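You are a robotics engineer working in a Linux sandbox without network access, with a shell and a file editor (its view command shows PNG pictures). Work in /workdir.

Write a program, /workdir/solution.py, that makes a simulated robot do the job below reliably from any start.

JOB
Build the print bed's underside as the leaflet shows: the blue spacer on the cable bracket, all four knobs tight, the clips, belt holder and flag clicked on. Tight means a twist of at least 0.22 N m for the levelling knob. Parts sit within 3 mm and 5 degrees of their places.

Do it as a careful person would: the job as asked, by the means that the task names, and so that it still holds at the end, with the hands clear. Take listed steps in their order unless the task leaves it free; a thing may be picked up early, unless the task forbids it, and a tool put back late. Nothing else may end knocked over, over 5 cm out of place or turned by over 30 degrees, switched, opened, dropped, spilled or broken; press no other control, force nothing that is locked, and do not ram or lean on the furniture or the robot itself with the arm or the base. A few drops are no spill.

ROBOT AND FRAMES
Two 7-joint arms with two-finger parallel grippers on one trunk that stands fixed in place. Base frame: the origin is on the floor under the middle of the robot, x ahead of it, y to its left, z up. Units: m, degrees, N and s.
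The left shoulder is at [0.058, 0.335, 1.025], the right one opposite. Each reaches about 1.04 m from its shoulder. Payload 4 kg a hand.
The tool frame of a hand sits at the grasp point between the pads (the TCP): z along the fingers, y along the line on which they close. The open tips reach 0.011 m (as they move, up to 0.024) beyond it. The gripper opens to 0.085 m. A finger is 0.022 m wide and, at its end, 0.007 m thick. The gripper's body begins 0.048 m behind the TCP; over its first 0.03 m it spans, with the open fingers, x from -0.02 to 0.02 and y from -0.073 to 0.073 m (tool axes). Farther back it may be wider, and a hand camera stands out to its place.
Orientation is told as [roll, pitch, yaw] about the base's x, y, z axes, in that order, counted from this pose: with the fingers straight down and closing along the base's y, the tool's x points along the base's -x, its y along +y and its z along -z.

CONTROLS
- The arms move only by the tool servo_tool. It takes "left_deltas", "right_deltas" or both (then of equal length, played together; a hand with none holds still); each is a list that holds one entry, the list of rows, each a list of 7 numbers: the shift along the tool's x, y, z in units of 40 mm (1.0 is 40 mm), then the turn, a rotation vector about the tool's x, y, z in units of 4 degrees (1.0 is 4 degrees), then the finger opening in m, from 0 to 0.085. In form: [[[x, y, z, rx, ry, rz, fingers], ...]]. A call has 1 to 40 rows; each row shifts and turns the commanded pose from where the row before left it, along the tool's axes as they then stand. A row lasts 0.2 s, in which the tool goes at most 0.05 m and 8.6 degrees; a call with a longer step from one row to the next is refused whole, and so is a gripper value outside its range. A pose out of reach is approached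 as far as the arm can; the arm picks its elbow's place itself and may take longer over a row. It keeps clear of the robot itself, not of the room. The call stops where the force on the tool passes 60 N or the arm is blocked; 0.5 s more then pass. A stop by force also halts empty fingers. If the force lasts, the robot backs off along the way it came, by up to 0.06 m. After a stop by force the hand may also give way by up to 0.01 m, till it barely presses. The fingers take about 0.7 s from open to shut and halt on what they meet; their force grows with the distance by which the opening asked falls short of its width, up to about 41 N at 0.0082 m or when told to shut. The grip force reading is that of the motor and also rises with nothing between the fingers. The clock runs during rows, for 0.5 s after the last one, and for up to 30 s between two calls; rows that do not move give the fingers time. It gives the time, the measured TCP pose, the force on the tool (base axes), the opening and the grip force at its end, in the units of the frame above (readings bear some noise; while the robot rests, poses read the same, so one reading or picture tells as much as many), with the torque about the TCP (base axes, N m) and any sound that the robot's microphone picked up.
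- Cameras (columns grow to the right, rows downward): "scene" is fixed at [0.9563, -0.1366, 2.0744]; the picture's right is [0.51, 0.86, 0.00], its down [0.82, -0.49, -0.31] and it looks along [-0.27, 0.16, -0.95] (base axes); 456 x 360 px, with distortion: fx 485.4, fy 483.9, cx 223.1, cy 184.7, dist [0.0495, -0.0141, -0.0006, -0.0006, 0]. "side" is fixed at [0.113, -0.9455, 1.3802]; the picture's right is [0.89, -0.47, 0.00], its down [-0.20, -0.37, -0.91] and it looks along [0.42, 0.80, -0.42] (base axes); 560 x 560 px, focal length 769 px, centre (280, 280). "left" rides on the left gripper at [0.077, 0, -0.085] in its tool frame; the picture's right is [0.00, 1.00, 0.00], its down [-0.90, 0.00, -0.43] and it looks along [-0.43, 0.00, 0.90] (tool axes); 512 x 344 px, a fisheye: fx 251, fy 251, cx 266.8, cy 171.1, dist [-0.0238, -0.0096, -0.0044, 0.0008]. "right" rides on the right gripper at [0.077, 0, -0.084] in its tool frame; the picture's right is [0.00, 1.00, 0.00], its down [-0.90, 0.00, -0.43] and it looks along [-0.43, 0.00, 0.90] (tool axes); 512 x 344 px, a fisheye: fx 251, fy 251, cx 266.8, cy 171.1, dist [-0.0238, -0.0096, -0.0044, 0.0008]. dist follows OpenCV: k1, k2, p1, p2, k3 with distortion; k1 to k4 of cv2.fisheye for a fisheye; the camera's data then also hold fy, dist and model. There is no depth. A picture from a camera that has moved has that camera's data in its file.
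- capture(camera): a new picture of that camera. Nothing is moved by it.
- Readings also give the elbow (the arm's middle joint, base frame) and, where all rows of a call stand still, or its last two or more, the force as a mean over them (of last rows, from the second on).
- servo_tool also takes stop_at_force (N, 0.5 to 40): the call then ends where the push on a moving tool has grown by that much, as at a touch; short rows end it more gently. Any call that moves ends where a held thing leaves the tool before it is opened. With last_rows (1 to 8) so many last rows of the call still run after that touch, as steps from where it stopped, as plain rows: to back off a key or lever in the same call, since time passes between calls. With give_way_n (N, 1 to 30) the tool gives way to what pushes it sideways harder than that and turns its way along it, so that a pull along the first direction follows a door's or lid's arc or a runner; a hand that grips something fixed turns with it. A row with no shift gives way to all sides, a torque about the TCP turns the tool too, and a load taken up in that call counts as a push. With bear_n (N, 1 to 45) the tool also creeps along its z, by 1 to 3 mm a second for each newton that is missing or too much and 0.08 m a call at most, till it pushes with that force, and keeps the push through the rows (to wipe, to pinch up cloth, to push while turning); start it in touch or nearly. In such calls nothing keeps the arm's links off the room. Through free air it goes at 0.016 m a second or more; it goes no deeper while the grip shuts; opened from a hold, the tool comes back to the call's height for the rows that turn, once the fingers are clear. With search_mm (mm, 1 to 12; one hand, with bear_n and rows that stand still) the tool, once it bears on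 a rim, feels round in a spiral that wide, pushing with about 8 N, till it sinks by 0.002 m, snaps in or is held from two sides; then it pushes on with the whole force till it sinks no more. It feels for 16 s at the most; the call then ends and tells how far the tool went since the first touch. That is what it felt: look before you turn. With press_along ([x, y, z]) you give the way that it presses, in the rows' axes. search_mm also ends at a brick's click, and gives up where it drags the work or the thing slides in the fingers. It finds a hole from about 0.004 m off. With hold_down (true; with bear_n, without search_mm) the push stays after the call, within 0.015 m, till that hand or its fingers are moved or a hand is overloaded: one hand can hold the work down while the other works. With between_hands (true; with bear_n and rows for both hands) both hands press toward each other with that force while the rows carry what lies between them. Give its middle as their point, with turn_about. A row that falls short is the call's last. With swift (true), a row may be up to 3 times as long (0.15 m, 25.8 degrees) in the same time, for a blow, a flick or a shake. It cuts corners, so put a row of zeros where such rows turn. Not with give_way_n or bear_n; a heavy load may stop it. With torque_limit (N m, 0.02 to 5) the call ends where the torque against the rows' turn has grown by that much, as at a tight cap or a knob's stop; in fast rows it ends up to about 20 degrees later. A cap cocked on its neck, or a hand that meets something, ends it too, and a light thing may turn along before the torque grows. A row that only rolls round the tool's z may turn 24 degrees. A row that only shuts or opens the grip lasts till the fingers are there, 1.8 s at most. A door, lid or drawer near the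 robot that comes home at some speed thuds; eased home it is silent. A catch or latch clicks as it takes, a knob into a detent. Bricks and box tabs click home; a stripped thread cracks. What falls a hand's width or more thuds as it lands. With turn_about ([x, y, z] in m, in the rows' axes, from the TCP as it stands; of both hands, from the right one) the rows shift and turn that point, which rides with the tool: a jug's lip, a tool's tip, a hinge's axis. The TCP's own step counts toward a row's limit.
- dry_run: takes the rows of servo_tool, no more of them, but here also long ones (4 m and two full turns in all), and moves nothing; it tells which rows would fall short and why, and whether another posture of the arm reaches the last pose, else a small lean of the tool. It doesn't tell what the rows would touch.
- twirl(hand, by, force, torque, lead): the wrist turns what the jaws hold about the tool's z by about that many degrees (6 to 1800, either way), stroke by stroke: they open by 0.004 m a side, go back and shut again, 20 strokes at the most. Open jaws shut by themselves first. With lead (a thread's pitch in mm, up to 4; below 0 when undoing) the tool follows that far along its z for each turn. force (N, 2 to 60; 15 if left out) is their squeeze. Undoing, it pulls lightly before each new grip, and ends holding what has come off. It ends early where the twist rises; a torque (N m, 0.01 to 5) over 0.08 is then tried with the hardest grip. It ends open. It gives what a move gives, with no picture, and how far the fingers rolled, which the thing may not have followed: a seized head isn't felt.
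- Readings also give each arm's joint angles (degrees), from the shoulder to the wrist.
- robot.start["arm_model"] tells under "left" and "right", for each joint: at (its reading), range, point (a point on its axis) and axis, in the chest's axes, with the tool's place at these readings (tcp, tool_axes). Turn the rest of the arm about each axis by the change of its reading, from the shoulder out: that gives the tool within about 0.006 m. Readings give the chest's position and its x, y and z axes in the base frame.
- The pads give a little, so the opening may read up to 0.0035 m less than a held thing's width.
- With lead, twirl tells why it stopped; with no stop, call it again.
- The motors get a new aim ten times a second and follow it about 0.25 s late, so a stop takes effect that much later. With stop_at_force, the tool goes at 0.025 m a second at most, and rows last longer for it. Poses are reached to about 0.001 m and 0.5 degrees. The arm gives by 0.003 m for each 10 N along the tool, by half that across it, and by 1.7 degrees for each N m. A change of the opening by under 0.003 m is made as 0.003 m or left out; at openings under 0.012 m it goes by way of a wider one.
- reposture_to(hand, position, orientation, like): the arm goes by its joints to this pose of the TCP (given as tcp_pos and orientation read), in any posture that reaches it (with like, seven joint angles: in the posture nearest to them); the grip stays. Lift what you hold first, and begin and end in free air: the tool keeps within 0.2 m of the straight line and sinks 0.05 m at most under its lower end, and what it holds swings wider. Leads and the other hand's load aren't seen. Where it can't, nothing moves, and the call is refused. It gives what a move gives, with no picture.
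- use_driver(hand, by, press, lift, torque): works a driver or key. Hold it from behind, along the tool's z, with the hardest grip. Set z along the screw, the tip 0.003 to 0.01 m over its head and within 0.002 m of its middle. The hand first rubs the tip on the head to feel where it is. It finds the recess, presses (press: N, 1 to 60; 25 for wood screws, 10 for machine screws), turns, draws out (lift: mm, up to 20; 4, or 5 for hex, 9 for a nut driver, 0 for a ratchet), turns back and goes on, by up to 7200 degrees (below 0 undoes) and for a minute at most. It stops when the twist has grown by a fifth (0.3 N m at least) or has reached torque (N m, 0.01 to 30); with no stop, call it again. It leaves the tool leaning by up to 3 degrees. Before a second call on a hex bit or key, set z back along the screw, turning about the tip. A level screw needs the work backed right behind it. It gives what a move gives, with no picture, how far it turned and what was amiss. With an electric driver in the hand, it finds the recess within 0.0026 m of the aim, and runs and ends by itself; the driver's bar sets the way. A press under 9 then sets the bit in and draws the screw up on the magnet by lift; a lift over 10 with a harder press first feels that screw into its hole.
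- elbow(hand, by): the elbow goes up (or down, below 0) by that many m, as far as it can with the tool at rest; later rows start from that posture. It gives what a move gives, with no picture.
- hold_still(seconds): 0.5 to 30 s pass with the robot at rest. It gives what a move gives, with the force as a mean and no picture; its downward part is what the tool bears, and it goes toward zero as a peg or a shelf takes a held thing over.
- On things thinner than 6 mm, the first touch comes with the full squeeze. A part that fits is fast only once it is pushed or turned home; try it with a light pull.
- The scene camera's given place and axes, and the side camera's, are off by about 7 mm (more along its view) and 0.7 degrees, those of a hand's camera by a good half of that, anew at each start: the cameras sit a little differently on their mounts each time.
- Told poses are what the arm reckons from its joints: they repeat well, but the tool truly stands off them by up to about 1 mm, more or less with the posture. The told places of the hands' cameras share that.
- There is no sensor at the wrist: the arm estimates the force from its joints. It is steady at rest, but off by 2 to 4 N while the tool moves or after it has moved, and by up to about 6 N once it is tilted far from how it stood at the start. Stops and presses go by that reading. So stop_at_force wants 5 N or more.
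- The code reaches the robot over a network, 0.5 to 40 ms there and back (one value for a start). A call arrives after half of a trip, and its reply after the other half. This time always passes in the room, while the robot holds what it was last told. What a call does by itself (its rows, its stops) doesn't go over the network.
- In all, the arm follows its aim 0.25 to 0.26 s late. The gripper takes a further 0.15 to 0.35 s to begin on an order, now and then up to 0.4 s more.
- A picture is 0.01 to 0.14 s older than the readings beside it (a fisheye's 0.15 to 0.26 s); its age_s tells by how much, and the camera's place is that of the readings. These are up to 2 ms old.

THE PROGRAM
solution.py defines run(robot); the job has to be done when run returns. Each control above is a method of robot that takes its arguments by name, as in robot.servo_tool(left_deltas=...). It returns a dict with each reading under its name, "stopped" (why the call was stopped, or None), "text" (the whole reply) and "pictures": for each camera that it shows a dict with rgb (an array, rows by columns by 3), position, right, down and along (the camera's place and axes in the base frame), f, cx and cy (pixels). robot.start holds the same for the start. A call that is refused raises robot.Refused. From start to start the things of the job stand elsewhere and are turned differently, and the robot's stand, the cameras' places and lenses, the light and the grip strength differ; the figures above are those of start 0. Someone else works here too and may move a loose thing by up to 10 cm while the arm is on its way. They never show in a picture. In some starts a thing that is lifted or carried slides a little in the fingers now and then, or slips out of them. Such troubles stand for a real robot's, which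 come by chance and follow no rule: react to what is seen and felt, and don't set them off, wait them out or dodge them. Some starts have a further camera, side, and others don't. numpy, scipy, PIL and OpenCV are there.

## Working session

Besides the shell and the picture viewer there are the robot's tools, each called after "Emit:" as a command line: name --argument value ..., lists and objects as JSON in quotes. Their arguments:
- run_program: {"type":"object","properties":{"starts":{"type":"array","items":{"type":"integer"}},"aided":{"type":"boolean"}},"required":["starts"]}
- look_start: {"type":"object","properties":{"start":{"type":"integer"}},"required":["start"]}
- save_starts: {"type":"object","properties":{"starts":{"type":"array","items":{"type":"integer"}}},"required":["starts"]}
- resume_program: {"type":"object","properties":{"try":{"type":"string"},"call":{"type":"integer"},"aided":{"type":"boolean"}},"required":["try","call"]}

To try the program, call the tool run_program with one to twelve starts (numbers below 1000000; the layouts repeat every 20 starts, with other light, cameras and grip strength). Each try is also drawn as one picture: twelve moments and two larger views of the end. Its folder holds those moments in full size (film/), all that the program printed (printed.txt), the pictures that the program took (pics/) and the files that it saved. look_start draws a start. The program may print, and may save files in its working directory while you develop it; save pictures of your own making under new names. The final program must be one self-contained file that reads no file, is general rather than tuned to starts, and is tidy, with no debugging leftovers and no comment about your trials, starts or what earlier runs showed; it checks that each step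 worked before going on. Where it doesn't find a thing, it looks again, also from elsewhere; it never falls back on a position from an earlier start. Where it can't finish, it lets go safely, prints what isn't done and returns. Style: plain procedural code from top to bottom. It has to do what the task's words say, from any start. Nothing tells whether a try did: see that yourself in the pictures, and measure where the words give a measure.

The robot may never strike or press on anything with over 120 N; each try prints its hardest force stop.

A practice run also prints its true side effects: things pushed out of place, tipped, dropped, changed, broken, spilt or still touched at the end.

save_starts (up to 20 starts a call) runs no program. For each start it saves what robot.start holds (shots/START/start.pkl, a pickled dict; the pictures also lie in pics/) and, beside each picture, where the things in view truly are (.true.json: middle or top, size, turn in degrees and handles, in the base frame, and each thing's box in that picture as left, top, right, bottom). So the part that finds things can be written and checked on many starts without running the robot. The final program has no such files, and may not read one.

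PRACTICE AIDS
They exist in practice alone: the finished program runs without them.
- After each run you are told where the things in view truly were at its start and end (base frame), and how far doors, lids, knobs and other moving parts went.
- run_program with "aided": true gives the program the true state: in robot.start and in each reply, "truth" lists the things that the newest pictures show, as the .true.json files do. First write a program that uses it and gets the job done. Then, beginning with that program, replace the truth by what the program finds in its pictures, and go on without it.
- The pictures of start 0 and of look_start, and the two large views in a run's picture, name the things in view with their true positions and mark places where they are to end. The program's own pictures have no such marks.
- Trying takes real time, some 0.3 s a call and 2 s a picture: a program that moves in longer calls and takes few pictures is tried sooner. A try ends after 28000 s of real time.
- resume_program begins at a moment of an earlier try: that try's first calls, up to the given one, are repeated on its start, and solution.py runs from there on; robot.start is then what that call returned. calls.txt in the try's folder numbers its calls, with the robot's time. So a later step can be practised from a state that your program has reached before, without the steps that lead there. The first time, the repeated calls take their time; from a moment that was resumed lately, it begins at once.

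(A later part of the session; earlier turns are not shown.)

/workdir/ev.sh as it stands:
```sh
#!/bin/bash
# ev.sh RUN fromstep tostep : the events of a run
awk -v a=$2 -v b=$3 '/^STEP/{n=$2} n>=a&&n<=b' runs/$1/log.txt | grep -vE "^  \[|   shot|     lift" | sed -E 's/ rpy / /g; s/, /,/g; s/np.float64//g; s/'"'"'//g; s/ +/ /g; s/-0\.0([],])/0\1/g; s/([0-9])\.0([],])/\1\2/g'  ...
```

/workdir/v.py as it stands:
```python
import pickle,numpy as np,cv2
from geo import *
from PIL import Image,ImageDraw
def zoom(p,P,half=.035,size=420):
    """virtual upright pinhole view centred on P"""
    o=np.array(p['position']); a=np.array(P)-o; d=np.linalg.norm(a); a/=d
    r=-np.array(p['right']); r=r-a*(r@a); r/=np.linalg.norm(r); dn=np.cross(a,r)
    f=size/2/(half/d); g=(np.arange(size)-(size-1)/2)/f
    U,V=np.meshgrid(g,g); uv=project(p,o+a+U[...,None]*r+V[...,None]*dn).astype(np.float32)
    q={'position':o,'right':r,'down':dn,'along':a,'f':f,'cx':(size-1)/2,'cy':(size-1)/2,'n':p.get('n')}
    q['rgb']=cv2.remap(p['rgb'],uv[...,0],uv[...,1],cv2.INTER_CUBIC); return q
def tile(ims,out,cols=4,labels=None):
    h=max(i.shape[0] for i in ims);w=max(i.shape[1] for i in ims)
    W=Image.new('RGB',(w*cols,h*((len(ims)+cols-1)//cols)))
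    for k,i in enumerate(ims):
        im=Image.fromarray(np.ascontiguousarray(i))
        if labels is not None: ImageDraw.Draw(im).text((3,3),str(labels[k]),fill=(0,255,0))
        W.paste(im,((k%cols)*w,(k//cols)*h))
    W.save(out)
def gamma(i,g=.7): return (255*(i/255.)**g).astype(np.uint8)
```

Emit:
run_program --starts '[9,10,11,12,13,15,16,17,18,20,22,23]'

```text
start 9: the program ran to its end; ended at 1300 s after 603 calls; force stops 0; side effects: none; picture: runs/020_start9/film.png
truly, at the start (base frame, m): cable bracket middle [0.827, 0.209, 0.758], turned -180.0 degrees; short bed spacer middle [0.777, 0.225, 0.756], turned -90.0 degrees; long bed spacer middle [0.73, 0.225, 0.758], turned -90.0 degrees; long bed spacer middle [0.683, 0.225, 0.758], turned -90.0 degrees; long bed spacer middle [0.636, 0.225, 0.758], turned -90.0 degrees; bed carriage middle [0.715, 0.363, 0.767], turned -90.0 degrees; linear bearing middle [0.769, -0.213, 0.76], turned -90.0 degrees; linear bearing middle [0.769, -0.273, 0.76], turned -90.0 degrees; linear bearing middle [0.701, -0.273, 0.76], turned -90.0 degrees; levelling knob middle [0.771, -0.073, 0.757], turned -90.0 degrees; levelling knob middle [0.771, -0.143, 0.757], turned -90.0 degrees; levelling knob middle [0.701, -0.073, 0.757], turned -90.0 degrees; levelling knob middle [0.701, -0.143, 0.757], turned -90.0 degrees; bearing clip middle [0.637, -0.202, 0.762], turned -90.0 degrees; bearing clip middle [0.637, -0.272, 0.762], turned -90.0 degrees; bearing clip middle [0.701, -0.212, 0.762], turned -90.0 degrees
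truly, at the end (base frame, m): cable bracket middle [0.781, 0.15, 0.758], turned -90.0 degrees; long bed spacer middle [0.615, 0.15, 0.762], turned -48.0 degrees; long bed spacer middle [0.613, 0.001, 0.762], turned -111.0 degrees; long bed spacer middle [0.762, -0.001, 0.762], turned -107.0 degrees; bed carriage middle [0.689, 0.075, 0.777], turned -91.0 degrees; linear bearing middle [0.663, 0.113, 0.786], turned -91.0 degrees; linear bearing middle [0.688, 0.039, 0.786], turned -90.0 degrees; linear bearing middle [0.715, 0.112, 0.786], turned -91.0 degrees; levelling knob middle [0.763, -0.001, 0.783], turned -63.0 degrees; levelling knob middle [0.614, 0.151, 0.783], turned -116.0 degrees; levelling knob middle [0.764, 0.149, 0.783], turned -79.0 degrees; levelling knob middle [0.613, 0.001, 0.783], turned 34.0 degrees; bearing clip middle [0.664, 0.112, 0.788], turned -91.0 degrees; bearing clip middle [0.689, 0.038, 0.788], turned -91.0 degrees; bearing clip middle [0.716, 0.112, 0.788], turned -91.0 degrees; belt holder middle [0.689, 0.075, 0.785], turned 89.0 degrees
red spacer: the fingers didn't get hold of it; trying again
All parts are fitted.

start 10: the program ran to its end; ended at 1472 s after 677 calls; force stops 0; side effects: none; picture: runs/020_start10/film.png
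truly, at the start (base frame, m): cable bracket middle [0.827, 0.209, 0.758], turned -180.0 degrees; short bed spacer middle [0.777, 0.225, 0.756], turned -90.0 degrees; long bed spacer middle [0.73, 0.225, 0.758], turned -90.0 degrees; long bed spacer middle [0.683, 0.225, 0.758], turned -90.0 degrees; long bed spacer middle [0.636, 0.225, 0.758], turned -90.0 degrees; bed carriage middle [0.715, 0.363, 0.767], turned -90.0 degrees; linear bearing middle [0.769, -0.213, 0.76], turned -90.0 degrees; linear bearing middle [0.769, -0.273, 0.76], turned -90.0 degrees; linear bearing middle [0.701, -0.273, 0.76], turned -90.0 degrees; levelling knob middle [0.771, -0.073, 0.757], turned -90.0 degrees; levelling knob middle [0.771, -0.143, 0.757], turned -90.0 degrees; levelling knob middle [0.701, -0.073, 0.757], turned -90.0 degrees; levelling knob middle [0.701, -0.143, 0.757], turned -90.0 degrees; bearing clip middle [0.637, -0.202, 0.762], turned -90.0 degrees; bearing clip middle [0.637, -0.272, 0.762], turned -90.0 degrees; bearing clip middle [0.701, -0.212, 0.762], turned -90.0 degrees
truly, at the end (base frame, m): cable bracket middle [0.782, 0.154, 0.758], turned -90.0 degrees; short bed spacer middle [0.767, 0.153, 0.764], turned -107.0 degrees; long bed spacer middle [0.616, 0.003, 0.762], turned -107.0 degrees; long bed spacer middle [0.617, 0.153, 0.762], turned -92.0 degrees; long bed spacer middle [0.766, 0.003, 0.762], turned -103.0 degrees; bed carriage middle [0.691, 0.079, 0.777], turned -90.0 degrees; linear bearing middle [0.665, 0.116, 0.786], turned -90.0 degrees; linear bearing middle [0.691, 0.042, 0.786], turned -90.0 degrees; linear bearing middle [0.717, 0.114, 0.786], turned -90.0 degrees; levelling knob middle [0.766, 0.003, 0.783], turned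 -136.0 degrees; levelling knob middle [0.617, 0.154, 0.783], turned -138.0 degrees; levelling knob middle [0.616, 0.004, 0.783], turned -104.0 degrees; levelling knob middle [0.767, 0.153, 0.783], turned -101.0 degrees; bearing clip middle [0.717, 0.115, 0.788], turned -90.0 degrees; bearing clip middle [0.691, 0.042, 0.788], turned -91.0 degrees; bearing clip middle [0.665, 0.116, 0.788], turned -90.0 degrees
cable bracket: it slipped out of the fingers; trying again
knob: the fingers didn't get hold of it; trying again
belt holder: it slipped out of the fingers; trying again
All parts are fitted.

start 11: the program ran to its end; ended at 1252 s after 579 calls; force stops 0; side effects: none; picture: runs/020_start11/film.png
truly, at the start (base frame, m): cable bracket middle [0.827, 0.209, 0.758], turned -180.0 degrees; short bed spacer middle [0.777, 0.225, 0.756], turned -90.0 degrees; long bed spacer middle [0.73, 0.225, 0.758], turned -90.0 degrees; long bed spacer middle [0.683, 0.225, 0.758], turned -90.0 degrees; long bed spacer middle [0.636, 0.225, 0.758], turned -90.0 degrees; bed carriage middle [0.715, 0.363, 0.767], turned -90.0 degrees; linear bearing middle [0.769, -0.213, 0.76], turned -90.0 degrees; linear bearing middle [0.769, -0.273, 0.76], turned -90.0 degrees; linear bearing middle [0.701, -0.273, 0.76], turned -90.0 degrees; levelling knob middle [0.771, -0.073, 0.757], turned -90.0 degrees; levelling knob middle [0.771, -0.143, 0.757], turned -90.0 degrees; levelling knob middle [0.701, -0.073, 0.757], turned -90.0 degrees; levelling knob middle [0.701, -0.143, 0.757], turned -90.0 degrees; bearing clip middle [0.637, -0.202, 0.762], turned -90.0 degrees; bearing clip middle [0.637, -0.272, 0.762], turned -90.0 degrees; bearing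 clip middle [0.701, -0.212, 0.762], turned -90.0 degrees
truly, at the end (base frame, m): cable bracket middle [0.783, 0.149, 0.758], turned -91.0 degrees; short bed spacer middle [0.767, 0.148, 0.764], turned -102.0 degrees; long bed spacer middle [0.614, 0.001, 0.762], turned -121.0 degrees; long bed spacer middle [0.616, 0.15, 0.762], turned -92.0 degrees; long bed spacer middle [0.764, -0.001, 0.762], turned -106.0 degrees; bed carriage middle [0.69, 0.075, 0.777], turned -91.0 degrees; linear bearing middle [0.665, 0.113, 0.786], turned -90.0 degrees; linear bearing middle [0.689, 0.039, 0.786], turned -90.0 degrees; linear bearing middle [0.717, 0.112, 0.786], turned 89.0 degrees; levelling knob middle [0.765, -0.002, 0.783], turned -132.0 degrees; levelling knob middle [0.616, 0.15, 0.783], turned -94.0 degrees; levelling knob middle [0.615, 0.0, 0.783], turned 23.0 degrees; levelling knob middle [0.766, 0.148, 0.783], turned -69.0 degrees; bearing clip middle [0.716, 0.112, 0.788], turned -91.0 degrees; bearing clip middle [0.689, 0.038, 0.788], turned -91.0 degrees; bearing clip middle [0.664, 0.112, 0.788], turned -91.0 degrees
knob: the fingers didn't get hold of it; trying again
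All parts are fitted.

start 12: the program ran to its end; ended at 1356 s after 636 calls; force stops 0; side effects: none; picture: runs/020_start12/film.png
truly, at the start (base frame, m): cable bracket middle [0.827, 0.209, 0.758], turned -180.0 degrees; short bed spacer middle [0.777, 0.225, 0.756], turned -90.0 degrees; long bed spacer middle [0.73, 0.225, 0.758], turned -90.0 degrees; long bed spacer middle [0.683, 0.225, 0.758], turned -90.0 degrees; long bed spacer middle [0.636, 0.225, 0.758], turned -90.0 degrees; bed carriage middle [0.715, 0.363, 0.767], turned -90.0 degrees; linear bearing middle [0.769, -0.213, 0.76], turned -90.0 degrees; linear bearing middle [0.769, -0.273, 0.76], turned -90.0 degrees; linear bearing middle [0.701, -0.273, 0.76], turned -90.0 degrees; levelling knob middle [0.771, -0.073, 0.757], turned -90.0 degrees; levelling knob middle [0.771, -0.143, 0.757], turned -90.0 degrees; levelling knob middle [0.701, -0.073, 0.757], turned -90.0 degrees; levelling knob middle [0.701, -0.143, 0.757], turned -90.0 degrees; bearing clip middle [0.637, -0.202, 0.762], turned -90.0 degrees; bearing clip middle [0.637, -0.272, 0.762], turned -90.0 degrees; bearing clip middle [0.701, -0.212, 0.762], turned -90.0 degrees
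truly, at the end (base frame, m): cable bracket middle [0.782, 0.149, 0.758], turned -90.0 degrees; short bed spacer middle [0.766, 0.149, 0.764], turned -92.0 degrees; long bed spacer middle [0.615, 0.0, 0.762], turned -107.0 degrees; long bed spacer middle [0.617, 0.15, 0.762], turned -91.0 degrees; long bed spacer middle [0.765, -0.002, 0.762], turned -102.0 degrees; bed carriage middle [0.691, 0.075, 0.777], turned -91.0 degrees; linear bearing middle [0.666, 0.111, 0.786], turned -91.0 degrees; linear bearing middle [0.69, 0.039, 0.786], turned -91.0 degrees; linear bearing middle [0.718, 0.112, 0.786], turned -91.0 degrees; levelling knob middle [0.765, -0.001, 0.783], turned -85.0 degrees; levelling knob middle [0.615, 0.0, 0.783], turned -25.0 degrees; levelling knob middle [0.766, 0.149, 0.783], turned -108.0 degrees; levelling knob middle [0.616, 0.15, 0.783], turned -79.0 degrees; bearing clip middle [0.717, 0.111, 0.788], turned -91.0 degrees; bearing clip middle [0.69, 0.038, 0.788], turned -91.0 degrees; bearing clip middle [0.665, 0.112, 0.788], turned -90.0 degrees
flag: the bed isn't where it was; trying again
flag: the bed isn't where it was; trying again
flag: the bed isn't where it was; trying again
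flag: the bed isn't where it was; trying again
flag: the bed isn't where it was; trying again
flag: the bed isn't where it was; trying again
flag: the bed isn't where it was; trying again
All parts are fitted.

start 13: the program ran to its end; ended at 1236 s after 577 calls; force stops 0; side effects: none; picture: runs/020_start13/film.png
truly, at the start (base frame, m): cable bracket middle [0.827, 0.209, 0.758], turned -180.0 degrees; short bed spacer middle [0.777, 0.225, 0.756], turned -90.0 degrees; long bed spacer middle [0.73, 0.225, 0.758], turned -90.0 degrees; long bed spacer middle [0.683, 0.225, 0.758], turned -90.0 degrees; long bed spacer middle [0.636, 0.225, 0.758], turned -90.0 degrees; bed carriage middle [0.715, 0.363, 0.767], turned -90.0 degrees; linear bearing middle [0.769, -0.213, 0.76], turned -90.0 degrees; linear bearing middle [0.769, -0.273, 0.76], turned -90.0 degrees; linear bearing middle [0.701, -0.273, 0.76], turned -90.0 degrees; levelling knob middle [0.771, -0.073, 0.757], turned -90.0 degrees; levelling knob middle [0.771, -0.143, 0.757], turned -90.0 degrees; levelling knob middle [0.701, -0.073, 0.757], turned -90.0 degrees; levelling knob middle [0.701, -0.143, 0.757], turned -90.0 degrees; bearing clip middle [0.637, -0.202, 0.762], turned -90.0 degrees; bearing clip middle [0.637, -0.272, 0.762], turned -90.0 degrees; bearing clip middle [0.701, -0.212, 0.762], turned -90.0 degrees
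truly, at the end (base frame, m): cable bracket middle [0.782, 0.15, 0.758], turned -91.0 degrees; short bed spacer middle [0.766, 0.15, 0.764], turned -91.0 degrees; long bed spacer middle [0.614, 0.002, 0.762], turned -121.0 degrees; long bed spacer middle [0.616, 0.152, 0.762], turned -88.0 degrees; long bed spacer middle [0.764, 0.0, 0.762], turned -111.0 degrees; bed carriage middle [0.69, 0.076, 0.777], turned -91.0 degrees; linear bearing middle [0.716, 0.112, 0.786], turned -91.0 degrees; linear bearing middle [0.69, 0.039, 0.786], turned -90.0 degrees; linear bearing middle [0.665, 0.114, 0.786], turned -90.0 degrees; levelling knob middle [0.614, 0.002, 0.783], turned 25.0 degrees; levelling knob middle [0.616, 0.152, 0.783], turned -114.0 degrees; levelling knob middle [0.766, 0.15, 0.783], turned -113.0 degrees; levelling knob middle [0.764, 0.0, 0.783], turned -78.0 degrees; bearing clip middle [0.716, 0.112, 0.788], turned -91.0 degrees; bearing clip middle [0.69, 0.039, 0.788], turned -91.0 degrees; bearing clip middle [0.664, 0.113, 0.788], turned -91.0 degrees
knob: the bed isn't where it was; trying again
All parts are fitted.

start 15: the program ran to its end; ended at 2489 s after 1114 calls; force stops 0; side effects: none; picture: runs/020_start15/film.png
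truly, at the start (base frame, m): cable bracket middle [0.827, 0.209, 0.758], turned -180.0 degrees; short bed spacer middle [0.777, 0.225, 0.756], turned -90.0 degrees; long bed spacer middle [0.73, 0.225, 0.758], turned -90.0 degrees; long bed spacer middle [0.683, 0.225, 0.758], turned -90.0 degrees; long bed spacer middle [0.636, 0.225, 0.758], turned -90.0 degrees; bed carriage middle [0.715, 0.363, 0.767], turned -90.0 degrees; linear bearing middle [0.769, -0.213, 0.76], turned -90.0 degrees; linear bearing middle [0.769, -0.273, 0.76], turned -90.0 degrees; linear bearing middle [0.701, -0.273, 0.76], turned -90.0 degrees; levelling knob middle [0.771, -0.073, 0.757], turned -90.0 degrees; levelling knob middle [0.771, -0.143, 0.757], turned -90.0 degrees; levelling knob middle [0.701, -0.073, 0.757], turned -90.0 degrees; levelling knob middle [0.701, -0.143, 0.757], turned -90.0 degrees; bearing clip middle [0.637, -0.202, 0.762], turned -90.0 degrees; bearing clip middle [0.637, -0.272, 0.762], turned -90.0 degrees; bearing clip middle [0.701, -0.212, 0.762], turned -90.0 degrees
truly, at the end (base frame, m): cable bracket middle [0.791, 0.145, 0.758], turned -94.0 degrees; short bed spacer middle [0.775, 0.146, 0.764], turned -101.0 degrees; long bed spacer middle [0.62, 0.002, 0.762], turned -120.0 degrees; long bed spacer middle [0.625, 0.152, 0.762], turned -93.0 degrees; long bed spacer middle [0.769, -0.003, 0.762], turned -106.0 degrees; bed carriage middle [0.697, 0.074, 0.777], turned -92.0 degrees; linear bearing middle [0.783, -0.256, 0.758], turned 91.0 degrees; linear bearing middle [0.769, -0.275, 0.76], turned -91.0 degrees; linear bearing middle [0.725, 0.111, 0.786], turned -92.0 degrees; levelling knob middle [0.77, -0.004, 0.783], turned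 -91.0 degrees; levelling knob middle [0.62, 0.002, 0.783], turned 6.0 degrees; levelling knob middle [0.775, 0.146, 0.783], turned -141.0 degrees; levelling knob middle [0.625, 0.152, 0.783], turned -77.0 degrees; bearing clip middle [0.638, -0.202, 0.762], turned -91.0 degrees; bearing clip middle [0.636, -0.272, 0.762], turned -91.0 degrees; bearing clip middle [0.702, -0.213, 0.762], turned -91.0 degrees
bearing: it slipped out of the fingers; trying again
Stopped: the bearing can't be taken
Not fitted: bearing, bearing, clip, clip, clip, belt holder, flag

start 16: the program ran to its end; ended at 1220 s after 556 calls; force stops 0; side effects: none; picture: runs/020_start16/film.png
truly, at the start (base frame, m): cable bracket middle [0.827, 0.209, 0.758], turned -180.0 degrees; short bed spacer middle [0.777, 0.225, 0.756], turned -90.0 degrees; long bed spacer middle [0.73, 0.225, 0.758], turned -90.0 degrees; long bed spacer middle [0.683, 0.225, 0.758], turned -90.0 degrees; long bed spacer middle [0.636, 0.225, 0.758], turned -90.0 degrees; bed carriage middle [0.715, 0.363, 0.767], turned -90.0 degrees; linear bearing middle [0.769, -0.213, 0.76], turned -90.0 degrees; linear bearing middle [0.769, -0.273, 0.76], turned -90.0 degrees; linear bearing middle [0.701, -0.273, 0.76], turned -90.0 degrees; levelling knob middle [0.771, -0.073, 0.757], turned -90.0 degrees; levelling knob middle [0.771, -0.143, 0.757], turned -90.0 degrees; levelling knob middle [0.701, -0.073, 0.757], turned -90.0 degrees; levelling knob middle [0.701, -0.143, 0.757], turned -90.0 degrees; bearing clip middle [0.637, -0.202, 0.762], turned -90.0 degrees; bearing clip middle [0.637, -0.272, 0.762], turned -90.0 degrees; bearing clip middle [0.701, -0.212, 0.762], turned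 -90.0 degrees
truly, at the end (base frame, m): cable bracket middle [0.781, 0.15, 0.758], turned -90.0 degrees; short bed spacer middle [0.764, 0.149, 0.764], turned -87.0 degrees; long bed spacer middle [0.613, 0.001, 0.762], turned -121.0 degrees; long bed spacer middle [0.615, 0.151, 0.762], turned -93.0 degrees; long bed spacer middle [0.762, -0.001, 0.762], turned -118.0 degrees; bed carriage middle [0.688, 0.075, 0.777], turned -91.0 degrees; linear bearing middle [0.715, 0.111, 0.786], turned -90.0 degrees; linear bearing middle [0.688, 0.039, 0.786], turned -91.0 degrees; linear bearing middle [0.662, 0.113, 0.786], turned -91.0 degrees; levelling knob middle [0.762, -0.001, 0.783], turned -53.0 degrees; levelling knob middle [0.614, 0.151, 0.783], turned -117.0 degrees; levelling knob middle [0.764, 0.149, 0.783], turned -67.0 degrees; levelling knob middle [0.612, 0.001, 0.783], turned 70.0 degrees; bearing clip middle [0.662, 0.112, 0.788], turned -90.0 degrees; bearing clip middle [0.688, 0.038, 0.788], turned -91.0 degrees; bearing clip middle [0.714, 0.112, 0.788], turned -91.0 degrees
knob: the bed isn't where it was; trying again
All parts are fitted.

start 17: the program ran to its end; ended at 1195 s after 563 calls; force stops 0; side effects: none; picture: runs/020_start17/film.png
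truly, at the start (base frame, m): cable bracket middle [0.827, 0.209, 0.758], turned -180.0 degrees; short bed spacer middle [0.777, 0.225, 0.756], turned -90.0 degrees; long bed spacer middle [0.73, 0.225, 0.758], turned -90.0 degrees; long bed spacer middle [0.683, 0.225, 0.758], turned -90.0 degrees; long bed spacer middle [0.636, 0.225, 0.758], turned -90.0 degrees; bed carriage middle [0.715, 0.363, 0.767], turned -90.0 degrees; linear bearing middle [0.769, -0.213, 0.76], turned -90.0 degrees; linear bearing middle [0.769, -0.273, 0.76], turned -90.0 degrees; linear bearing middle [0.701, -0.273, 0.76], turned -90.0 degrees; levelling knob middle [0.771, -0.073, 0.757], turned -90.0 degrees; levelling knob middle [0.771, -0.143, 0.757], turned -90.0 degrees; levelling knob middle [0.701, -0.073, 0.757], turned -90.0 degrees; levelling knob middle [0.701, -0.143, 0.757], turned -90.0 degrees; bearing clip middle [0.637, -0.202, 0.762], turned -90.0 degrees; bearing clip middle [0.637, -0.272, 0.762], turned -90.0 degrees; bearing clip middle [0.701, -0.212, 0.762], turned -90.0 degrees
truly, at the end (base frame, m): cable bracket middle [0.782, 0.149, 0.758], turned -91.0 degrees; short bed spacer middle [0.766, 0.149, 0.764], turned -93.0 degrees; long bed spacer middle [0.764, -0.002, 0.762], turned -107.0 degrees; long bed spacer middle [0.616, 0.15, 0.762], turned -91.0 degrees; long bed spacer middle [0.614, 0.0, 0.762], turned -122.0 degrees; bed carriage middle [0.69, 0.074, 0.777], turned -91.0 degrees; linear bearing middle [0.717, 0.111, 0.786], turned -91.0 degrees; linear bearing middle [0.69, 0.038, 0.786], turned -91.0 degrees; linear bearing middle [0.665, 0.112, 0.786], turned -91.0 degrees; levelling knob middle [0.764, -0.001, 0.783], turned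 -88.0 degrees; levelling knob middle [0.614, 0.0, 0.783], turned -7.0 degrees; levelling knob middle [0.766, 0.149, 0.783], turned -74.0 degrees; levelling knob middle [0.616, 0.15, 0.783], turned -77.0 degrees; bearing clip middle [0.716, 0.111, 0.788], turned -91.0 degrees; bearing clip middle [0.69, 0.037, 0.788], turned -91.0 degrees; bearing clip middle [0.664, 0.112, 0.788], turned -91.0 degrees
All parts are fitted.

start 18: the program ran to its end; ended at 1320 s after 622 calls; force stops 0; side effects: none; picture: runs/020_start18/film.png
truly, at the start (base frame, m): cable bracket middle [0.827, 0.209, 0.758], turned -180.0 degrees; short bed spacer middle [0.777, 0.225, 0.756], turned -90.0 degrees; long bed spacer middle [0.73, 0.225, 0.758], turned -90.0 degrees; long bed spacer middle [0.683, 0.225, 0.758], turned -90.0 degrees; long bed spacer middle [0.636, 0.225, 0.758], turned -90.0 degrees; bed carriage middle [0.715, 0.363, 0.767], turned -90.0 degrees; linear bearing middle [0.769, -0.213, 0.76], turned -90.0 degrees; linear bearing middle [0.769, -0.273, 0.76], turned -90.0 degrees; linear bearing middle [0.701, -0.273, 0.76], turned -90.0 degrees; levelling knob middle [0.771, -0.073, 0.757], turned -90.0 degrees; levelling knob middle [0.771, -0.143, 0.757], turned -90.0 degrees; levelling knob middle [0.701, -0.073, 0.757], turned -90.0 degrees; levelling knob middle [0.701, -0.143, 0.757], turned -90.0 degrees; bearing clip middle [0.637, -0.202, 0.762], turned -90.0 degrees; bearing clip middle [0.637, -0.272, 0.762], turned -90.0 degrees; bearing clip middle [0.701, -0.212, 0.762], turned -90.0 degrees
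truly, at the end (base frame, m): cable bracket middle [0.781, 0.15, 0.758], turned -92.0 degrees; short bed spacer middle [0.765, 0.15, 0.764], turned -161.0 degrees; long bed spacer middle [0.613, 0.001, 0.762], turned -114.0 degrees; long bed spacer middle [0.614, 0.151, 0.762], turned -93.0 degrees; long bed spacer middle [0.763, -0.001, 0.762], turned 13.0 degrees; bed carriage middle [0.688, 0.076, 0.777], turned -91.0 degrees; linear bearing middle [0.663, 0.114, 0.786], turned -91.0 degrees; linear bearing middle [0.715, 0.112, 0.786], turned -91.0 degrees; linear bearing middle [0.688, 0.039, 0.786], turned -90.0 degrees; levelling knob middle [0.763, 0.0, 0.783], turned -54.0 degrees; levelling knob middle [0.615, 0.151, 0.783], turned -134.0 degrees; levelling knob middle [0.765, 0.15, 0.783], turned -65.0 degrees; levelling knob middle [0.613, 0.001, 0.783], turned -152.0 degrees; bearing clip middle [0.715, 0.113, 0.788], turned -91.0 degrees; bearing clip middle [0.688, 0.039, 0.788], turned -91.0 degrees; bearing clip middle [0.663, 0.113, 0.788], turned -91.0 degrees
blue spacer: it doesn't sit in the fingers as it should; trying again
blue spacer: it isn't home; trying again
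All parts are fitted.

start 20: the program ran to its end; ended at 1463 s after 653 calls; force stops 0; side effects: none; picture: runs/020_start20/film.png
truly, at the start (base frame, m): cable bracket middle [0.827, 0.209, 0.758], turned -180.0 degrees; short bed spacer middle [0.777, 0.225, 0.756], turned -90.0 degrees; long bed spacer middle [0.73, 0.225, 0.758], turned -90.0 degrees; long bed spacer middle [0.683, 0.225, 0.758], turned -90.0 degrees; long bed spacer middle [0.636, 0.225, 0.758], turned -90.0 degrees; bed carriage middle [0.715, 0.363, 0.767], turned -90.0 degrees; linear bearing middle [0.769, -0.213, 0.76], turned -90.0 degrees; linear bearing middle [0.769, -0.273, 0.76], turned -90.0 degrees; linear bearing middle [0.701, -0.273, 0.76], turned -90.0 degrees; levelling knob middle [0.771, -0.073, 0.757], turned -90.0 degrees; levelling knob middle [0.771, -0.143, 0.757], turned -90.0 degrees; levelling knob middle [0.701, -0.073, 0.757], turned -90.0 degrees; levelling knob middle [0.701, -0.143, 0.757], turned -90.0 degrees; bearing clip middle [0.637, -0.202, 0.762], turned -90.0 degrees; bearing clip middle [0.637, -0.272, 0.762], turned -90.0 degrees; bearing clip middle [0.701, -0.212, 0.762], turned -90.0 degrees
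truly, at the end (base frame, m): cable bracket middle [0.783, 0.142, 0.758], turned -94.0 degrees; short bed spacer middle [0.766, 0.143, 0.764], turned -94.0 degrees; long bed spacer middle [0.613, -0.004, 0.762], turned -115.0 degrees; long bed spacer middle [0.616, 0.146, 0.762], turned -91.0 degrees; long bed spacer middle [0.763, -0.007, 0.762], turned -109.0 degrees; bed carriage middle [0.69, 0.069, 0.777], turned -91.0 degrees; linear bearing middle [0.665, 0.108, 0.786], turned -91.0 degrees; linear bearing middle [0.689, 0.033, 0.786], turned -92.0 degrees; linear bearing middle [0.716, 0.105, 0.786], turned 89.0 degrees; levelling knob middle [0.613, -0.004, 0.783], turned -3.0 degrees; levelling knob middle [0.616, 0.146, 0.783], turned -119.0 degrees; levelling knob middle [0.766, 0.143, 0.783], turned -94.0 degrees; levelling knob middle [0.763, -0.007, 0.783], turned -141.0 degrees; bearing clip middle [0.716, 0.106, 0.788], turned -92.0 degrees; bearing clip middle [0.689, 0.032, 0.788], turned -91.0 degrees; bearing clip middle [0.664, 0.107, 0.788], turned -91.0 degrees
bearing: it slipped out of the fingers; trying again
All parts are fitted.

start 22: the program ran to its end; ended at 1258 s after 583 calls; force stops 0; side effects: none; picture: runs/020_start22/film.png
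truly, at the start (base frame, m): cable bracket middle [0.827, 0.209, 0.758], turned -180.0 degrees; short bed spacer middle [0.777, 0.225, 0.756], turned -90.0 degrees; long bed spacer middle [0.73, 0.225, 0.758], turned -90.0 degrees; long bed spacer middle [0.683, 0.225, 0.758], turned -90.0 degrees; long bed spacer middle [0.636, 0.225, 0.758], turned -90.0 degrees; bed carriage middle [0.715, 0.363, 0.767], turned -90.0 degrees; linear bearing middle [0.769, -0.213, 0.76], turned -90.0 degrees; linear bearing middle [0.769, -0.273, 0.76], turned -90.0 degrees; linear bearing middle [0.701, -0.273, 0.76], turned -90.0 degrees; levelling knob middle [0.771, -0.073, 0.757], turned -90.0 degrees; levelling knob middle [0.771, -0.143, 0.757], turned -90.0 degrees; levelling knob middle [0.701, -0.073, 0.757], turned -90.0 degrees; levelling knob middle [0.701, -0.143, 0.757], turned -90.0 degrees; bearing clip middle [0.637, -0.202, 0.762], turned -90.0 degrees; bearing clip middle [0.637, -0.272, 0.762], turned -90.0 degrees; bearing clip middle [0.701, -0.212, 0.762], turned -90.0 degrees
truly, at the end (base frame, m): cable bracket middle [0.783, 0.148, 0.758], turned -90.0 degrees; short bed spacer middle [0.767, 0.148, 0.764], turned -79.0 degrees; long bed spacer middle [0.764, -0.002, 0.762], turned -76.0 degrees; long bed spacer middle [0.617, 0.151, 0.762], turned -76.0 degrees; long bed spacer middle [0.614, 0.001, 0.762], turned -97.0 degrees; bed carriage middle [0.691, 0.074, 0.777], turned -91.0 degrees; linear bearing middle [0.666, 0.113, 0.786], turned -91.0 degrees; linear bearing middle [0.691, 0.039, 0.786], turned -91.0 degrees; linear bearing middle [0.718, 0.112, 0.786], turned -91.0 degrees; levelling knob middle [0.765, -0.002, 0.783], turned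 -102.0 degrees; levelling knob middle [0.617, 0.151, 0.783], turned -105.0 degrees; levelling knob middle [0.767, 0.148, 0.783], turned -95.0 degrees; levelling knob middle [0.615, 0.001, 0.783], turned 18.0 degrees; bearing clip middle [0.718, 0.111, 0.788], turned -91.0 degrees; bearing clip middle [0.691, 0.037, 0.788], turned -91.0 degrees; bearing clip middle [0.666, 0.112, 0.788], turned -91.0 degrees
red spacer: the fingers didn't get hold of it; trying again
knob: the bed isn't where it was; trying again
All parts are fitted.

start 23: the program ran to its end; ended at 1422 s after 644 calls; force stops 0; side effects: none; picture: runs/020_start23/film.png
truly, at the start (base frame, m): cable bracket middle [0.827, 0.209, 0.758], turned -180.0 degrees; short bed spacer middle [0.777, 0.225, 0.756], turned -90.0 degrees; long bed spacer middle [0.73, 0.225, 0.758], turned -90.0 degrees; long bed spacer middle [0.683, 0.225, 0.758], turned -90.0 degrees; long bed spacer middle [0.636, 0.225, 0.758], turned -90.0 degrees; bed carriage middle [0.715, 0.363, 0.767], turned -90.0 degrees; linear bearing middle [0.769, -0.213, 0.76], turned -90.0 degrees; linear bearing middle [0.769, -0.273, 0.76], turned -90.0 degrees; linear bearing middle [0.701, -0.273, 0.76], turned -90.0 degrees; levelling knob middle [0.771, -0.073, 0.757], turned -90.0 degrees; levelling knob middle [0.771, -0.143, 0.757], turned -90.0 degrees; levelling knob middle [0.701, -0.073, 0.757], turned -90.0 degrees; levelling knob middle [0.701, -0.143, 0.757], turned -90.0 degrees; bearing clip middle [0.637, -0.202, 0.762], turned -90.0 degrees; bearing clip middle [0.637, -0.272, 0.762], turned -90.0 degrees; bearing clip middle [0.701, -0.212, 0.762], turned -90.0 degrees
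truly, at the end (base frame, m): cable bracket middle [0.781, 0.148, 0.758], turned -93.0 degrees; short bed spacer middle [0.764, 0.148, 0.764], turned -90.0 degrees; long bed spacer middle [0.612, 0.0, 0.762], turned -107.0 degrees; long bed spacer middle [0.614, 0.149, 0.762], turned -95.0 degrees; long bed spacer middle [0.762, -0.002, 0.762], turned -118.0 degrees; bed carriage middle [0.689, 0.074, 0.777], turned -91.0 degrees; linear bearing middle [0.664, 0.112, 0.786], turned -91.0 degrees; linear bearing middle [0.689, 0.037, 0.786], turned -91.0 degrees; linear bearing middle [0.716, 0.111, 0.786], turned -91.0 degrees; levelling knob middle [0.763, -0.002, 0.783], turned -96.0 degrees; levelling knob middle [0.613, 0.0, 0.783], turned -61.0 degrees; levelling knob middle [0.764, 0.148, 0.783], turned -84.0 degrees; levelling knob middle [0.614, 0.15, 0.783], turned -124.0 degrees; bearing clip middle [0.716, 0.11, 0.788], turned -91.0 degrees; bearing clip middle [0.688, 0.037, 0.788], turned -91.0 degrees; bearing clip middle [0.664, 0.111, 0.788], turned -91.0 degrees
knob: it slipped out of the fingers; trying again
knob: it slipped out of the fingers
bearing: it slipped out of the fingers; trying again
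All parts are fitted.
```

```bash
cd /workdir
for s in 9 10 11 12 13 15 16 17 18 20 22 23; do echo -n "$s: "; grep -E "SETBACK|GAVE" runs/020_start$s/log.txt | wc -l; done; ls runs/020_start9
```

```text
9: 1
10: 3
11: 1
12: 7
13: 1
15: 2
16: 1
17: 0
18: 2
20: 1
22: 2
23: 2
calls.txt
film
film.png
log.txt
pics
printed.txt
shots.pkl
solution.py
states.pkl
```

View /workdir/runs/020_start9/film.png

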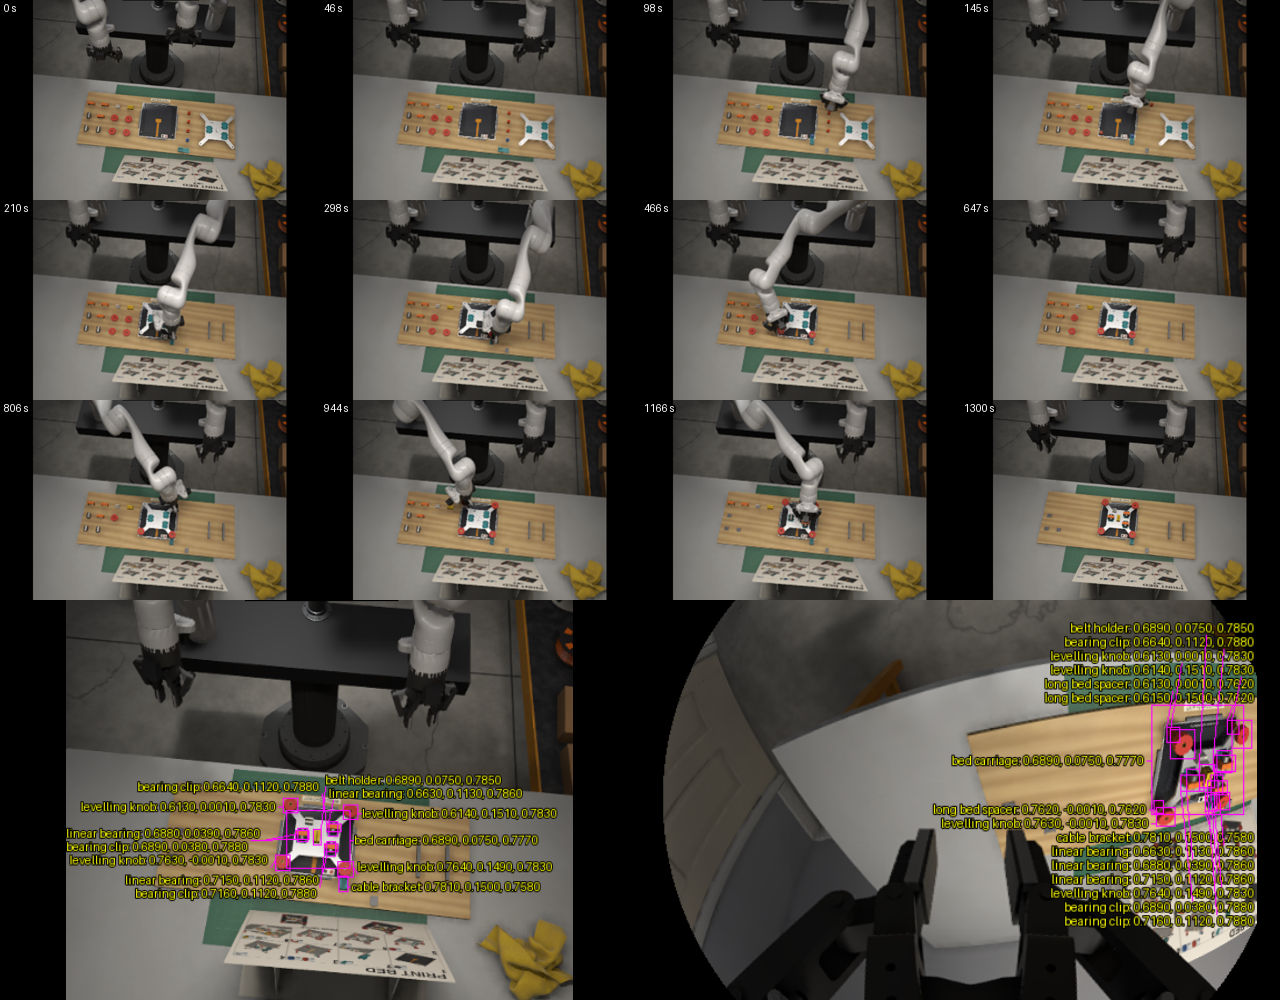

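```bash
cd /workdir && ./ev.sh 020_start15 10 12 170 | head -70
```

```text
STEP 10 bearing call 437 t 1012.1
 seen [(bearing,[701.1,-274.2,748.7],-1,0,0.76)]
 plan right pitch 32 cost 48.2 take [700.9,-286.7,779.9] [180,-32,89.1]
 held 0.53 [-0.1,0.2,0] [0,0,0]
 follow carriage 0.57 [698.3,74,770.7] [0,0,-2.1]
 down 7 off [0.2,0.6,-0.4] entry 6.0
 home off [0.4,0.6,-0.7] 
 follow carriage 0.55 [698.1,73.5,770.8] [0,0,-2.2]
 check bearing 0.4 [0.2,0.6,-0.1] [-0.1,0,1.6]
STEP 11 bearing call 451 t 1034.4
 seen [(bearing,[770.3,-216.2,748.7],-2,0,0.73)]
 plan right pitch 16 cost 31.1 take [770.1,-222.7,779.8] [180,-16,88.5]
 SETBACK it slipped out of the fingers
 follow carriage 0.53 [697.7,73.1,771.3] [0,0,-2.2]
 follow carriage 0.53 [697.7,73.1,771.3] [0,0,-2.3]
 check bearing 0.0 False
 follow carriage 0.55 [697.3,72.6,770.9] [0,0,-2.4]
 follow carriage 0.54 [697.3,72.6,771] [0,0,-2.4]
 check bearing 0.0 False
 follow bed 0.79 [697.6,74.9,749] [0,0,-2]
 seen [(flag,[639.3,-137.1,749],0,0,0.82),(flag,[769,-214,749],177,0,0.3),(bearing,[773.2,-269.3,748.8],59,0,0.42),(clip,[638,-201.9,749],0,0,0.76),(clip,[636.7,-272.4,74
 follow bed 0.98 [697.6,74.6,749] [0,0,-2.1]
 seen [(flag,[770.5,-213.2,749],87,0,0.3),(flag,[638.6,-137.3,749],-2,0,0.8),(clip,[701.4,-214,748.9],-2,0,0.61),(clip,[637,-202.8,749],-1,0,0.55)]
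 follow bed 0.78 [697.5,73.3,749] [0,0,-2.3]
 seen []
 follow bed 0.68 [698.7,74.5,749.1] [0,0,-2]
 seen [(flag,[640.1,-137.4,748.9],-1,0,0.91),(clip,[638.5,-202.8,749],-2,0,0.84),(clip,[637.1,-273.2,748.9],-2,0,0.83),(clip,[702.7,-214.1,748.9],0,0,0.8),(belt holder,[6
 follow bed 0.72 [697.6,73.6,748.7] [0,0,-2.2]
 seen []
 follow bed 0.66 [699.1,73.7,748.9] [0,0,-1.9]
 seen [(flag,[640.1,-137.8,749],-1,0,0.81),(bearing,[773.7,-273.2,749],72,0,0.45),(clip,[638.8,-203.3,748.9],-1,0,0.87),(clip,[702.8,-215,748.9],0,0,0.86),(belt holder,[6
 follow bed 0.7 [698.1,73.8,748.8] [0,0,-2]
 seen [(belt holder,[640.6,-73.3,749],89,0,0.83)]
 follow bed 0.87 [699,73,748.8] [0,0,-2]
 seen []
 follow bed 0.85 [699.2,74.2,748.9] [0,0,-2]
 seen [(flag,[640.1,-137.5,749],-1,0,0.75),(clip,[638.9,-203.7,748.9],-3,0,0.81),(belt holder,[641.2,-73.2,749],90,0,0.66)]
 follow bed 0.96 [700.2,74.6,749] [0,0,-2.2]
 seen [(flag,[640.7,-137.1,749],-4,0,0.87),(flag,[697.3,-272.5,749],-2,0,0.33),(clip,[638.8,-202,748.9],-2,0,0.8),(clip,[636.9,-272.1,748.9],-2,0,0.8),(clip,[702.6,-214.2
 follow bed 0.97 [700.1,72.9,749] [0,0,-2.1]
 seen []
 follow bed 0.98 [697.2,72.6,749] [0,0,-2]
 seen []
 follow bed 0.95 [698.2,74.1,748.9] [0,0,-2.2]
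 seen [(flag,[639.1,-137.3,749],-1,0,0.74),(clip,[702,-214.5,748.9],0,0,0.64),(belt holder,[640.5,-73.1,749],89,0,0.87)]
 follow bed 0.86 [697.1,73.3,748.8] [0,0,-2.2]
 seen []
 follow bed 0.7 [697.8,74.3,748.8] [0,0,-2.1]
 seen [(clip,[701.4,-215.9,748.9],-1,0,0.63),(belt holder,[640,-73.3,749],88,0,0.59)]
 follow bed 0.73 [697.6,73.8,748.7] [0,0,-2.2]
 seen [(belt holder,[640,-73.4,748.9],89,0,0.81)]
 follow bed 0.84 [698.1,73,748.9] [0,0,-2.1]
 seen []
 follow bed 0.89 [698.5,74.2,748.6] [0,0,-2.1]
 seen [(bearing,[617.1,33.7,752.9],89,0,0.43),(belt holder,[641.1,-73.1,749],89,0,0.87)]
 follow bed 0.99 [697.5,74.8,749] [0,0,-2.2]
 seen [(flag,[639.3,-137,749],-1,0,0.75),(bearing,[773.3,-268.7,748.3],62,0,0.49),(flag,[702.4,-272.1,749],-1,0,0.29),(clip,[701.8,-213.3,748.9],-1,0,0.72),(clip,[637.7,-
 follow bed 0.99 [696.8,71.2,748.9] [0,0,-2.1]
 seen []
 seen []
 follow bed 0.97 [698.1,74.8,749] [0,0,-1.9]
 seen [(flag,[638.5,-137.6,749],4,0,0.67),(bearing,[773.6,-269,748.8],61,0,0.53),(clip,[637.8,-201.9,748.9],-1,0,0.8),(clip,[636.5,-272.5,748.8],-1,0,0.77),(clip,[702,-21
 follow bed 0.99 [697.8,74.7,749] [0,0,-2]
 seen [(flag,[771.6,-214.6,749],-2,0,0.41),(flag,[639,-137.5,749],1,0,0.74),(bearing,[775.4,-268.8,748.8],63,0,0.5),(clip,[701.7,-213.7,748.9],-2,0,0.84),(clip,[637.5,-20
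 follow bed 0.68 [698.5,74.5,748.9] [0,0,-1.9]
 seen [(flag,[640,-137.3,748.9],-1,0,0.92),(clip,[638.4,-202.8,748.9],-1,0,0.81),(clip,[637,-273.2,748.8],-2,0,0.83),(clip,[702.6,-214.2,748.8],-1,0,0.78),(belt holder,[6
 follow bed 0.77 [697.3,73.3,748.9] [0,0,-2.2]
 seen [(bearing,[834.8,228.1,748.8],90,0,0.44)]
 follow bed 0.7 [697.3,73.4,748.7] [0,0,-2.1]
 seen []
```

```bash
cd /workdir && cat tb.py fb.py ld.py; ./ev.sh 020_start12 17 18 150 | head -50
```

```text
import time,pickle
exec(open('src/a_head.py').read()+open('src/b_models.py').read()+open('src/c_vision.py').read())
from ld import shots
np.set_printoptions(suppress=True,linewidth=200)
Z0=.7487
def F(x,y,yaw=0,z=0): return frame([x/1000,y/1000,Z0+z/1000],turn(z=yaw))
B0=F(690,75.4)
KIT=[('cable bracket',F(827,225.5,-90)),('blue spacer',F(777,225.5)),('carriage',F(715,363.8,0,12)),('belt holder',F(636.7,-72.6,90)),('flag',F(636.7,-136.6))]
KIT+=[('red spacer',F(x,225.5)) for x in (635.7,682.8,729.9)]+[('knob',F(x,y)) for x in (700.7,770.7) for y in (-72.6,-142.6)]
KIT+=[('clip',F(*p)) for p in [(636.7,-201.7),(636.6,-271.8),(700.7,-211.8)]]+[('bearing',F(*p,0,1.8)) for p in [(700.7,-272.5),(768.8,-272.5),(768.8,-212.4)]]
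def amt(M): return np.round(np.r_[M[:3,3]*1000,spin_of(M[:3,:3])],2)
from v import zoom,gamma,tile
import geo
def over(s,items,P,half,size=400,g=.75,others=()):
    p=dict(s); C=s['camera']; p.update(position=C[:3,3],right=C[:3,0],down=C[:3,1],along=C[:3,2])
    q=zoom(p,P,half,size); im=gamma(q['rgb'],g).copy()
    for k,M in items:
        idx=edges_in_view(s,k,M,others)
        for u in geo.project(q,apply(M,MODELS[k]['points'][idx])):
            if abs(u).max()<5000: cv2.circle(im,(int(u[0]*16),int(u[1]*16)),12,(0,255,0),-1,cv2.LINE_AA,4)
    return im
exec(open('tb.py').read())
exec(''.join(l.replace('#FINAL ','') for f in ('d_motion','e_find','f_grip','g_fit') for l in open(f'src/{f}.py') if not l.rstrip().endswith('#DEV')))
import pickle,cv2,numpy as np
def shots(path):
    out=[]
    with open(path,'rb') as f:
        while True:
            try: d=pickle.load(f)
            except EOFError: return out
            if isinstance(d,dict) and 'png' in d: d['rgb']=cv2.imdecode(np.frombuffer(d.pop('png'),np.uint8),1)
            out.append(d)
STEP 17 flag call 531 t 1129.9
 seen [(flag,[636.6,-137.2,748.7],1,0,0.54)]
 plan right pitch 0 cost 1.2 take [636.6,-137.2,776.8] [180,0,0.9]
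 held 0.41 [0.2,0.3,0] [0,0,0]
 follow carriage 0.43 [691,74.4,771.6] [0,0,-0.8]
 SETBACK the bed isnt where it was
 set down [636.8,-72.3,748.7] [0,0,179.5]
 follow carriage 0.53 [690.1,74.5,771.1] [0,0,-0.7]
 follow carriage 0.54 [690.2,74.4,771.1] [0,0,-0.7]
 check flag 0.0 False
 follow carriage 0.55 [690.7,75.2,771.3] [0,0,-0.6]
 follow carriage 0.55 [690.6,75.2,771.2] [0,0,-0.5]
 check flag 0.0 False
 seen [(flag,[637.1,-73.4,748.7],-176,0,0.52)]
 plan right pitch 0 cost 1.2 take [637.1,-73.4,776.7] [180,0,4.4]
 held 0.43 [1.4,0.2,0] [0,0,0]
 held slid 0.39 [0.1,0,1.8] [0.1,-1.4,0]
 follow carriage 0.43 [691.3,74.4,771.7] [0,0,-0.4]
 SETBACK the bed isnt where it was
 set down [637.1,-73.4,748.7] [0,0,179.4]
 follow carriage 0.54 [690.6,74.8,771.1] [0,0,-0.6]
 follow carriage 0.52 [690.6,74.8,771] [0,0,-0.6]
 check flag 0.0 False
 follow carriage 0.55 [690.7,75.1,771.3] [0,0,-0.6]
 follow carriage 0.56 [690.7,75.1,771.2] [0,0,-0.6]
 check flag 0.0 False
 seen [(flag,[639.7,-74,748.7],-180,0,0.75)]
 plan right pitch 0 cost 1.1 take [639.7,-74,776.7] [180,0,0.2]
 held 0.48 [1,0.3,0] [0,0.1,0]
 follow carriage 0.44 [691.2,74.4,771.7] [0,0,-0.4]
 SETBACK the bed isnt where it was
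 set down [639.7,-74,748.7] [0,0,179.7]
 follow carriage 0.53 [690.4,74.7,771.2] [0,0,-0.6]
 follow carriage 0.54 [690.4,74.7,771.2] [0,0,-0.6]
 check flag 0.0 False
 follow carriage 0.56 [690.7,75.4,771.2] [0,0,-0.6]
 follow carriage 0.55 [690.6,75.4,771] [0,0,-0.6]
 check flag 0.0 False
 seen [(flag,[639.6,-74.5,748.7],-180,0,0.58),(flag,[639.6,-74.5,748.7],-180,0,0.23)]
 plan right pitch 0 cost 1.1 take [639.6,-74.5,776.8] [180,0,0]
 held 0.49 [0.5,0.4,0] [0,0.1,0]
 follow carriage 0.43 [691.3,74.4,771.5] [0,0,-0.4]
 SETBACK the bed isnt where it was
 set down [639.7,-74,748.7] [0,0,179.5]
 follow carriage 0.52 [690.5,74.9,771] [0,0,-0.6]
 follow carriage 0.51 [690.6,74.8,770.9] [0,0,-0.6]
 check flag 0.0 False
 follow carriage 0.54 [690.5,75.4,771.2] [0,0,-0.5]
 follow carriage 0.55 [690.6,75.5,771.3] [0,0,-0.5]
 check flag 0.0 False
```

```bash
cd /workdir && for b in bed carriage; do cat runs/020_start*/log.txt | grep "follow $b" | awk '{print $3}' | sort -n | awk -v b=$b '{a[NR]=$1} END{printf "%s n=%d lowest:", b, NR; for(i=1;i<=25;i++) printf " %s", a[i]; print " median", a[int(NR/2)]}'; done; for s in 13 16 22; do grep -B8 "SETBACK the bed" runs/020_start$s/log.txt | grep -E "follow|shot|SETB" | cut -c1-120; done; grep -h "follow bed 0\.[0-4]" runs/020_start*/log.txt | cut -c1-100 | head -30
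```

```text
bed n=732 lowest: 0.0 0.0 0.0 0.0 0.0 0.59 0.62 0.62 0.63 0.64 0.64 0.64 0.64 0.65 0.65 0.65 0.66 0.66 0.66 0.67 0.67 0.67 0.67 0.67 0.67 median 0.82
carriage n=229 lowest: 0.43 0.43 0.43 0.43 0.43 0.44 0.44 0.45 0.46 0.47 0.47 0.47 0.47 0.48 0.48 0.48 0.48 0.48 0.48 0.49 0.49 0.49 0.49 0.5 0.5 median 0.56
   shot 305 left
   follow bed 0.0 [690.3, 76.4, 748.6] rpy [0.0, 0.0, -0.3]
  SETBACK the bed isn't where it was
   shot 291 left
   follow bed 0.0 [689.2, 75.6, 749.0] rpy [0.0, 0.0, -0.2]
  SETBACK the bed isn't where it was
   shot 303 left
   follow bed 0.0 [691.6, 75.3, 748.0] rpy [0.0, 0.0, -0.8]
  SETBACK the bed isn't where it was
   follow bed 0.0 [690.3, 76.4, 748.6] rpy [0.0, 0.0, -0.3]
   follow bed 0.0 [689.2, 75.6, 749.0] rpy [0.0, 0.0, -0.2]
   follow bed 0.0 [690.2, 75.0, 748.8] rpy [0.0, 0.0, 0.4]
   follow bed 0.0 [691.6, 75.3, 748.0] rpy [0.0, 0.0, -0.8]
   follow bed 0.0 [688.5, 74.0, 748.8] rpy [0.0, 0.0, -1.0]
```

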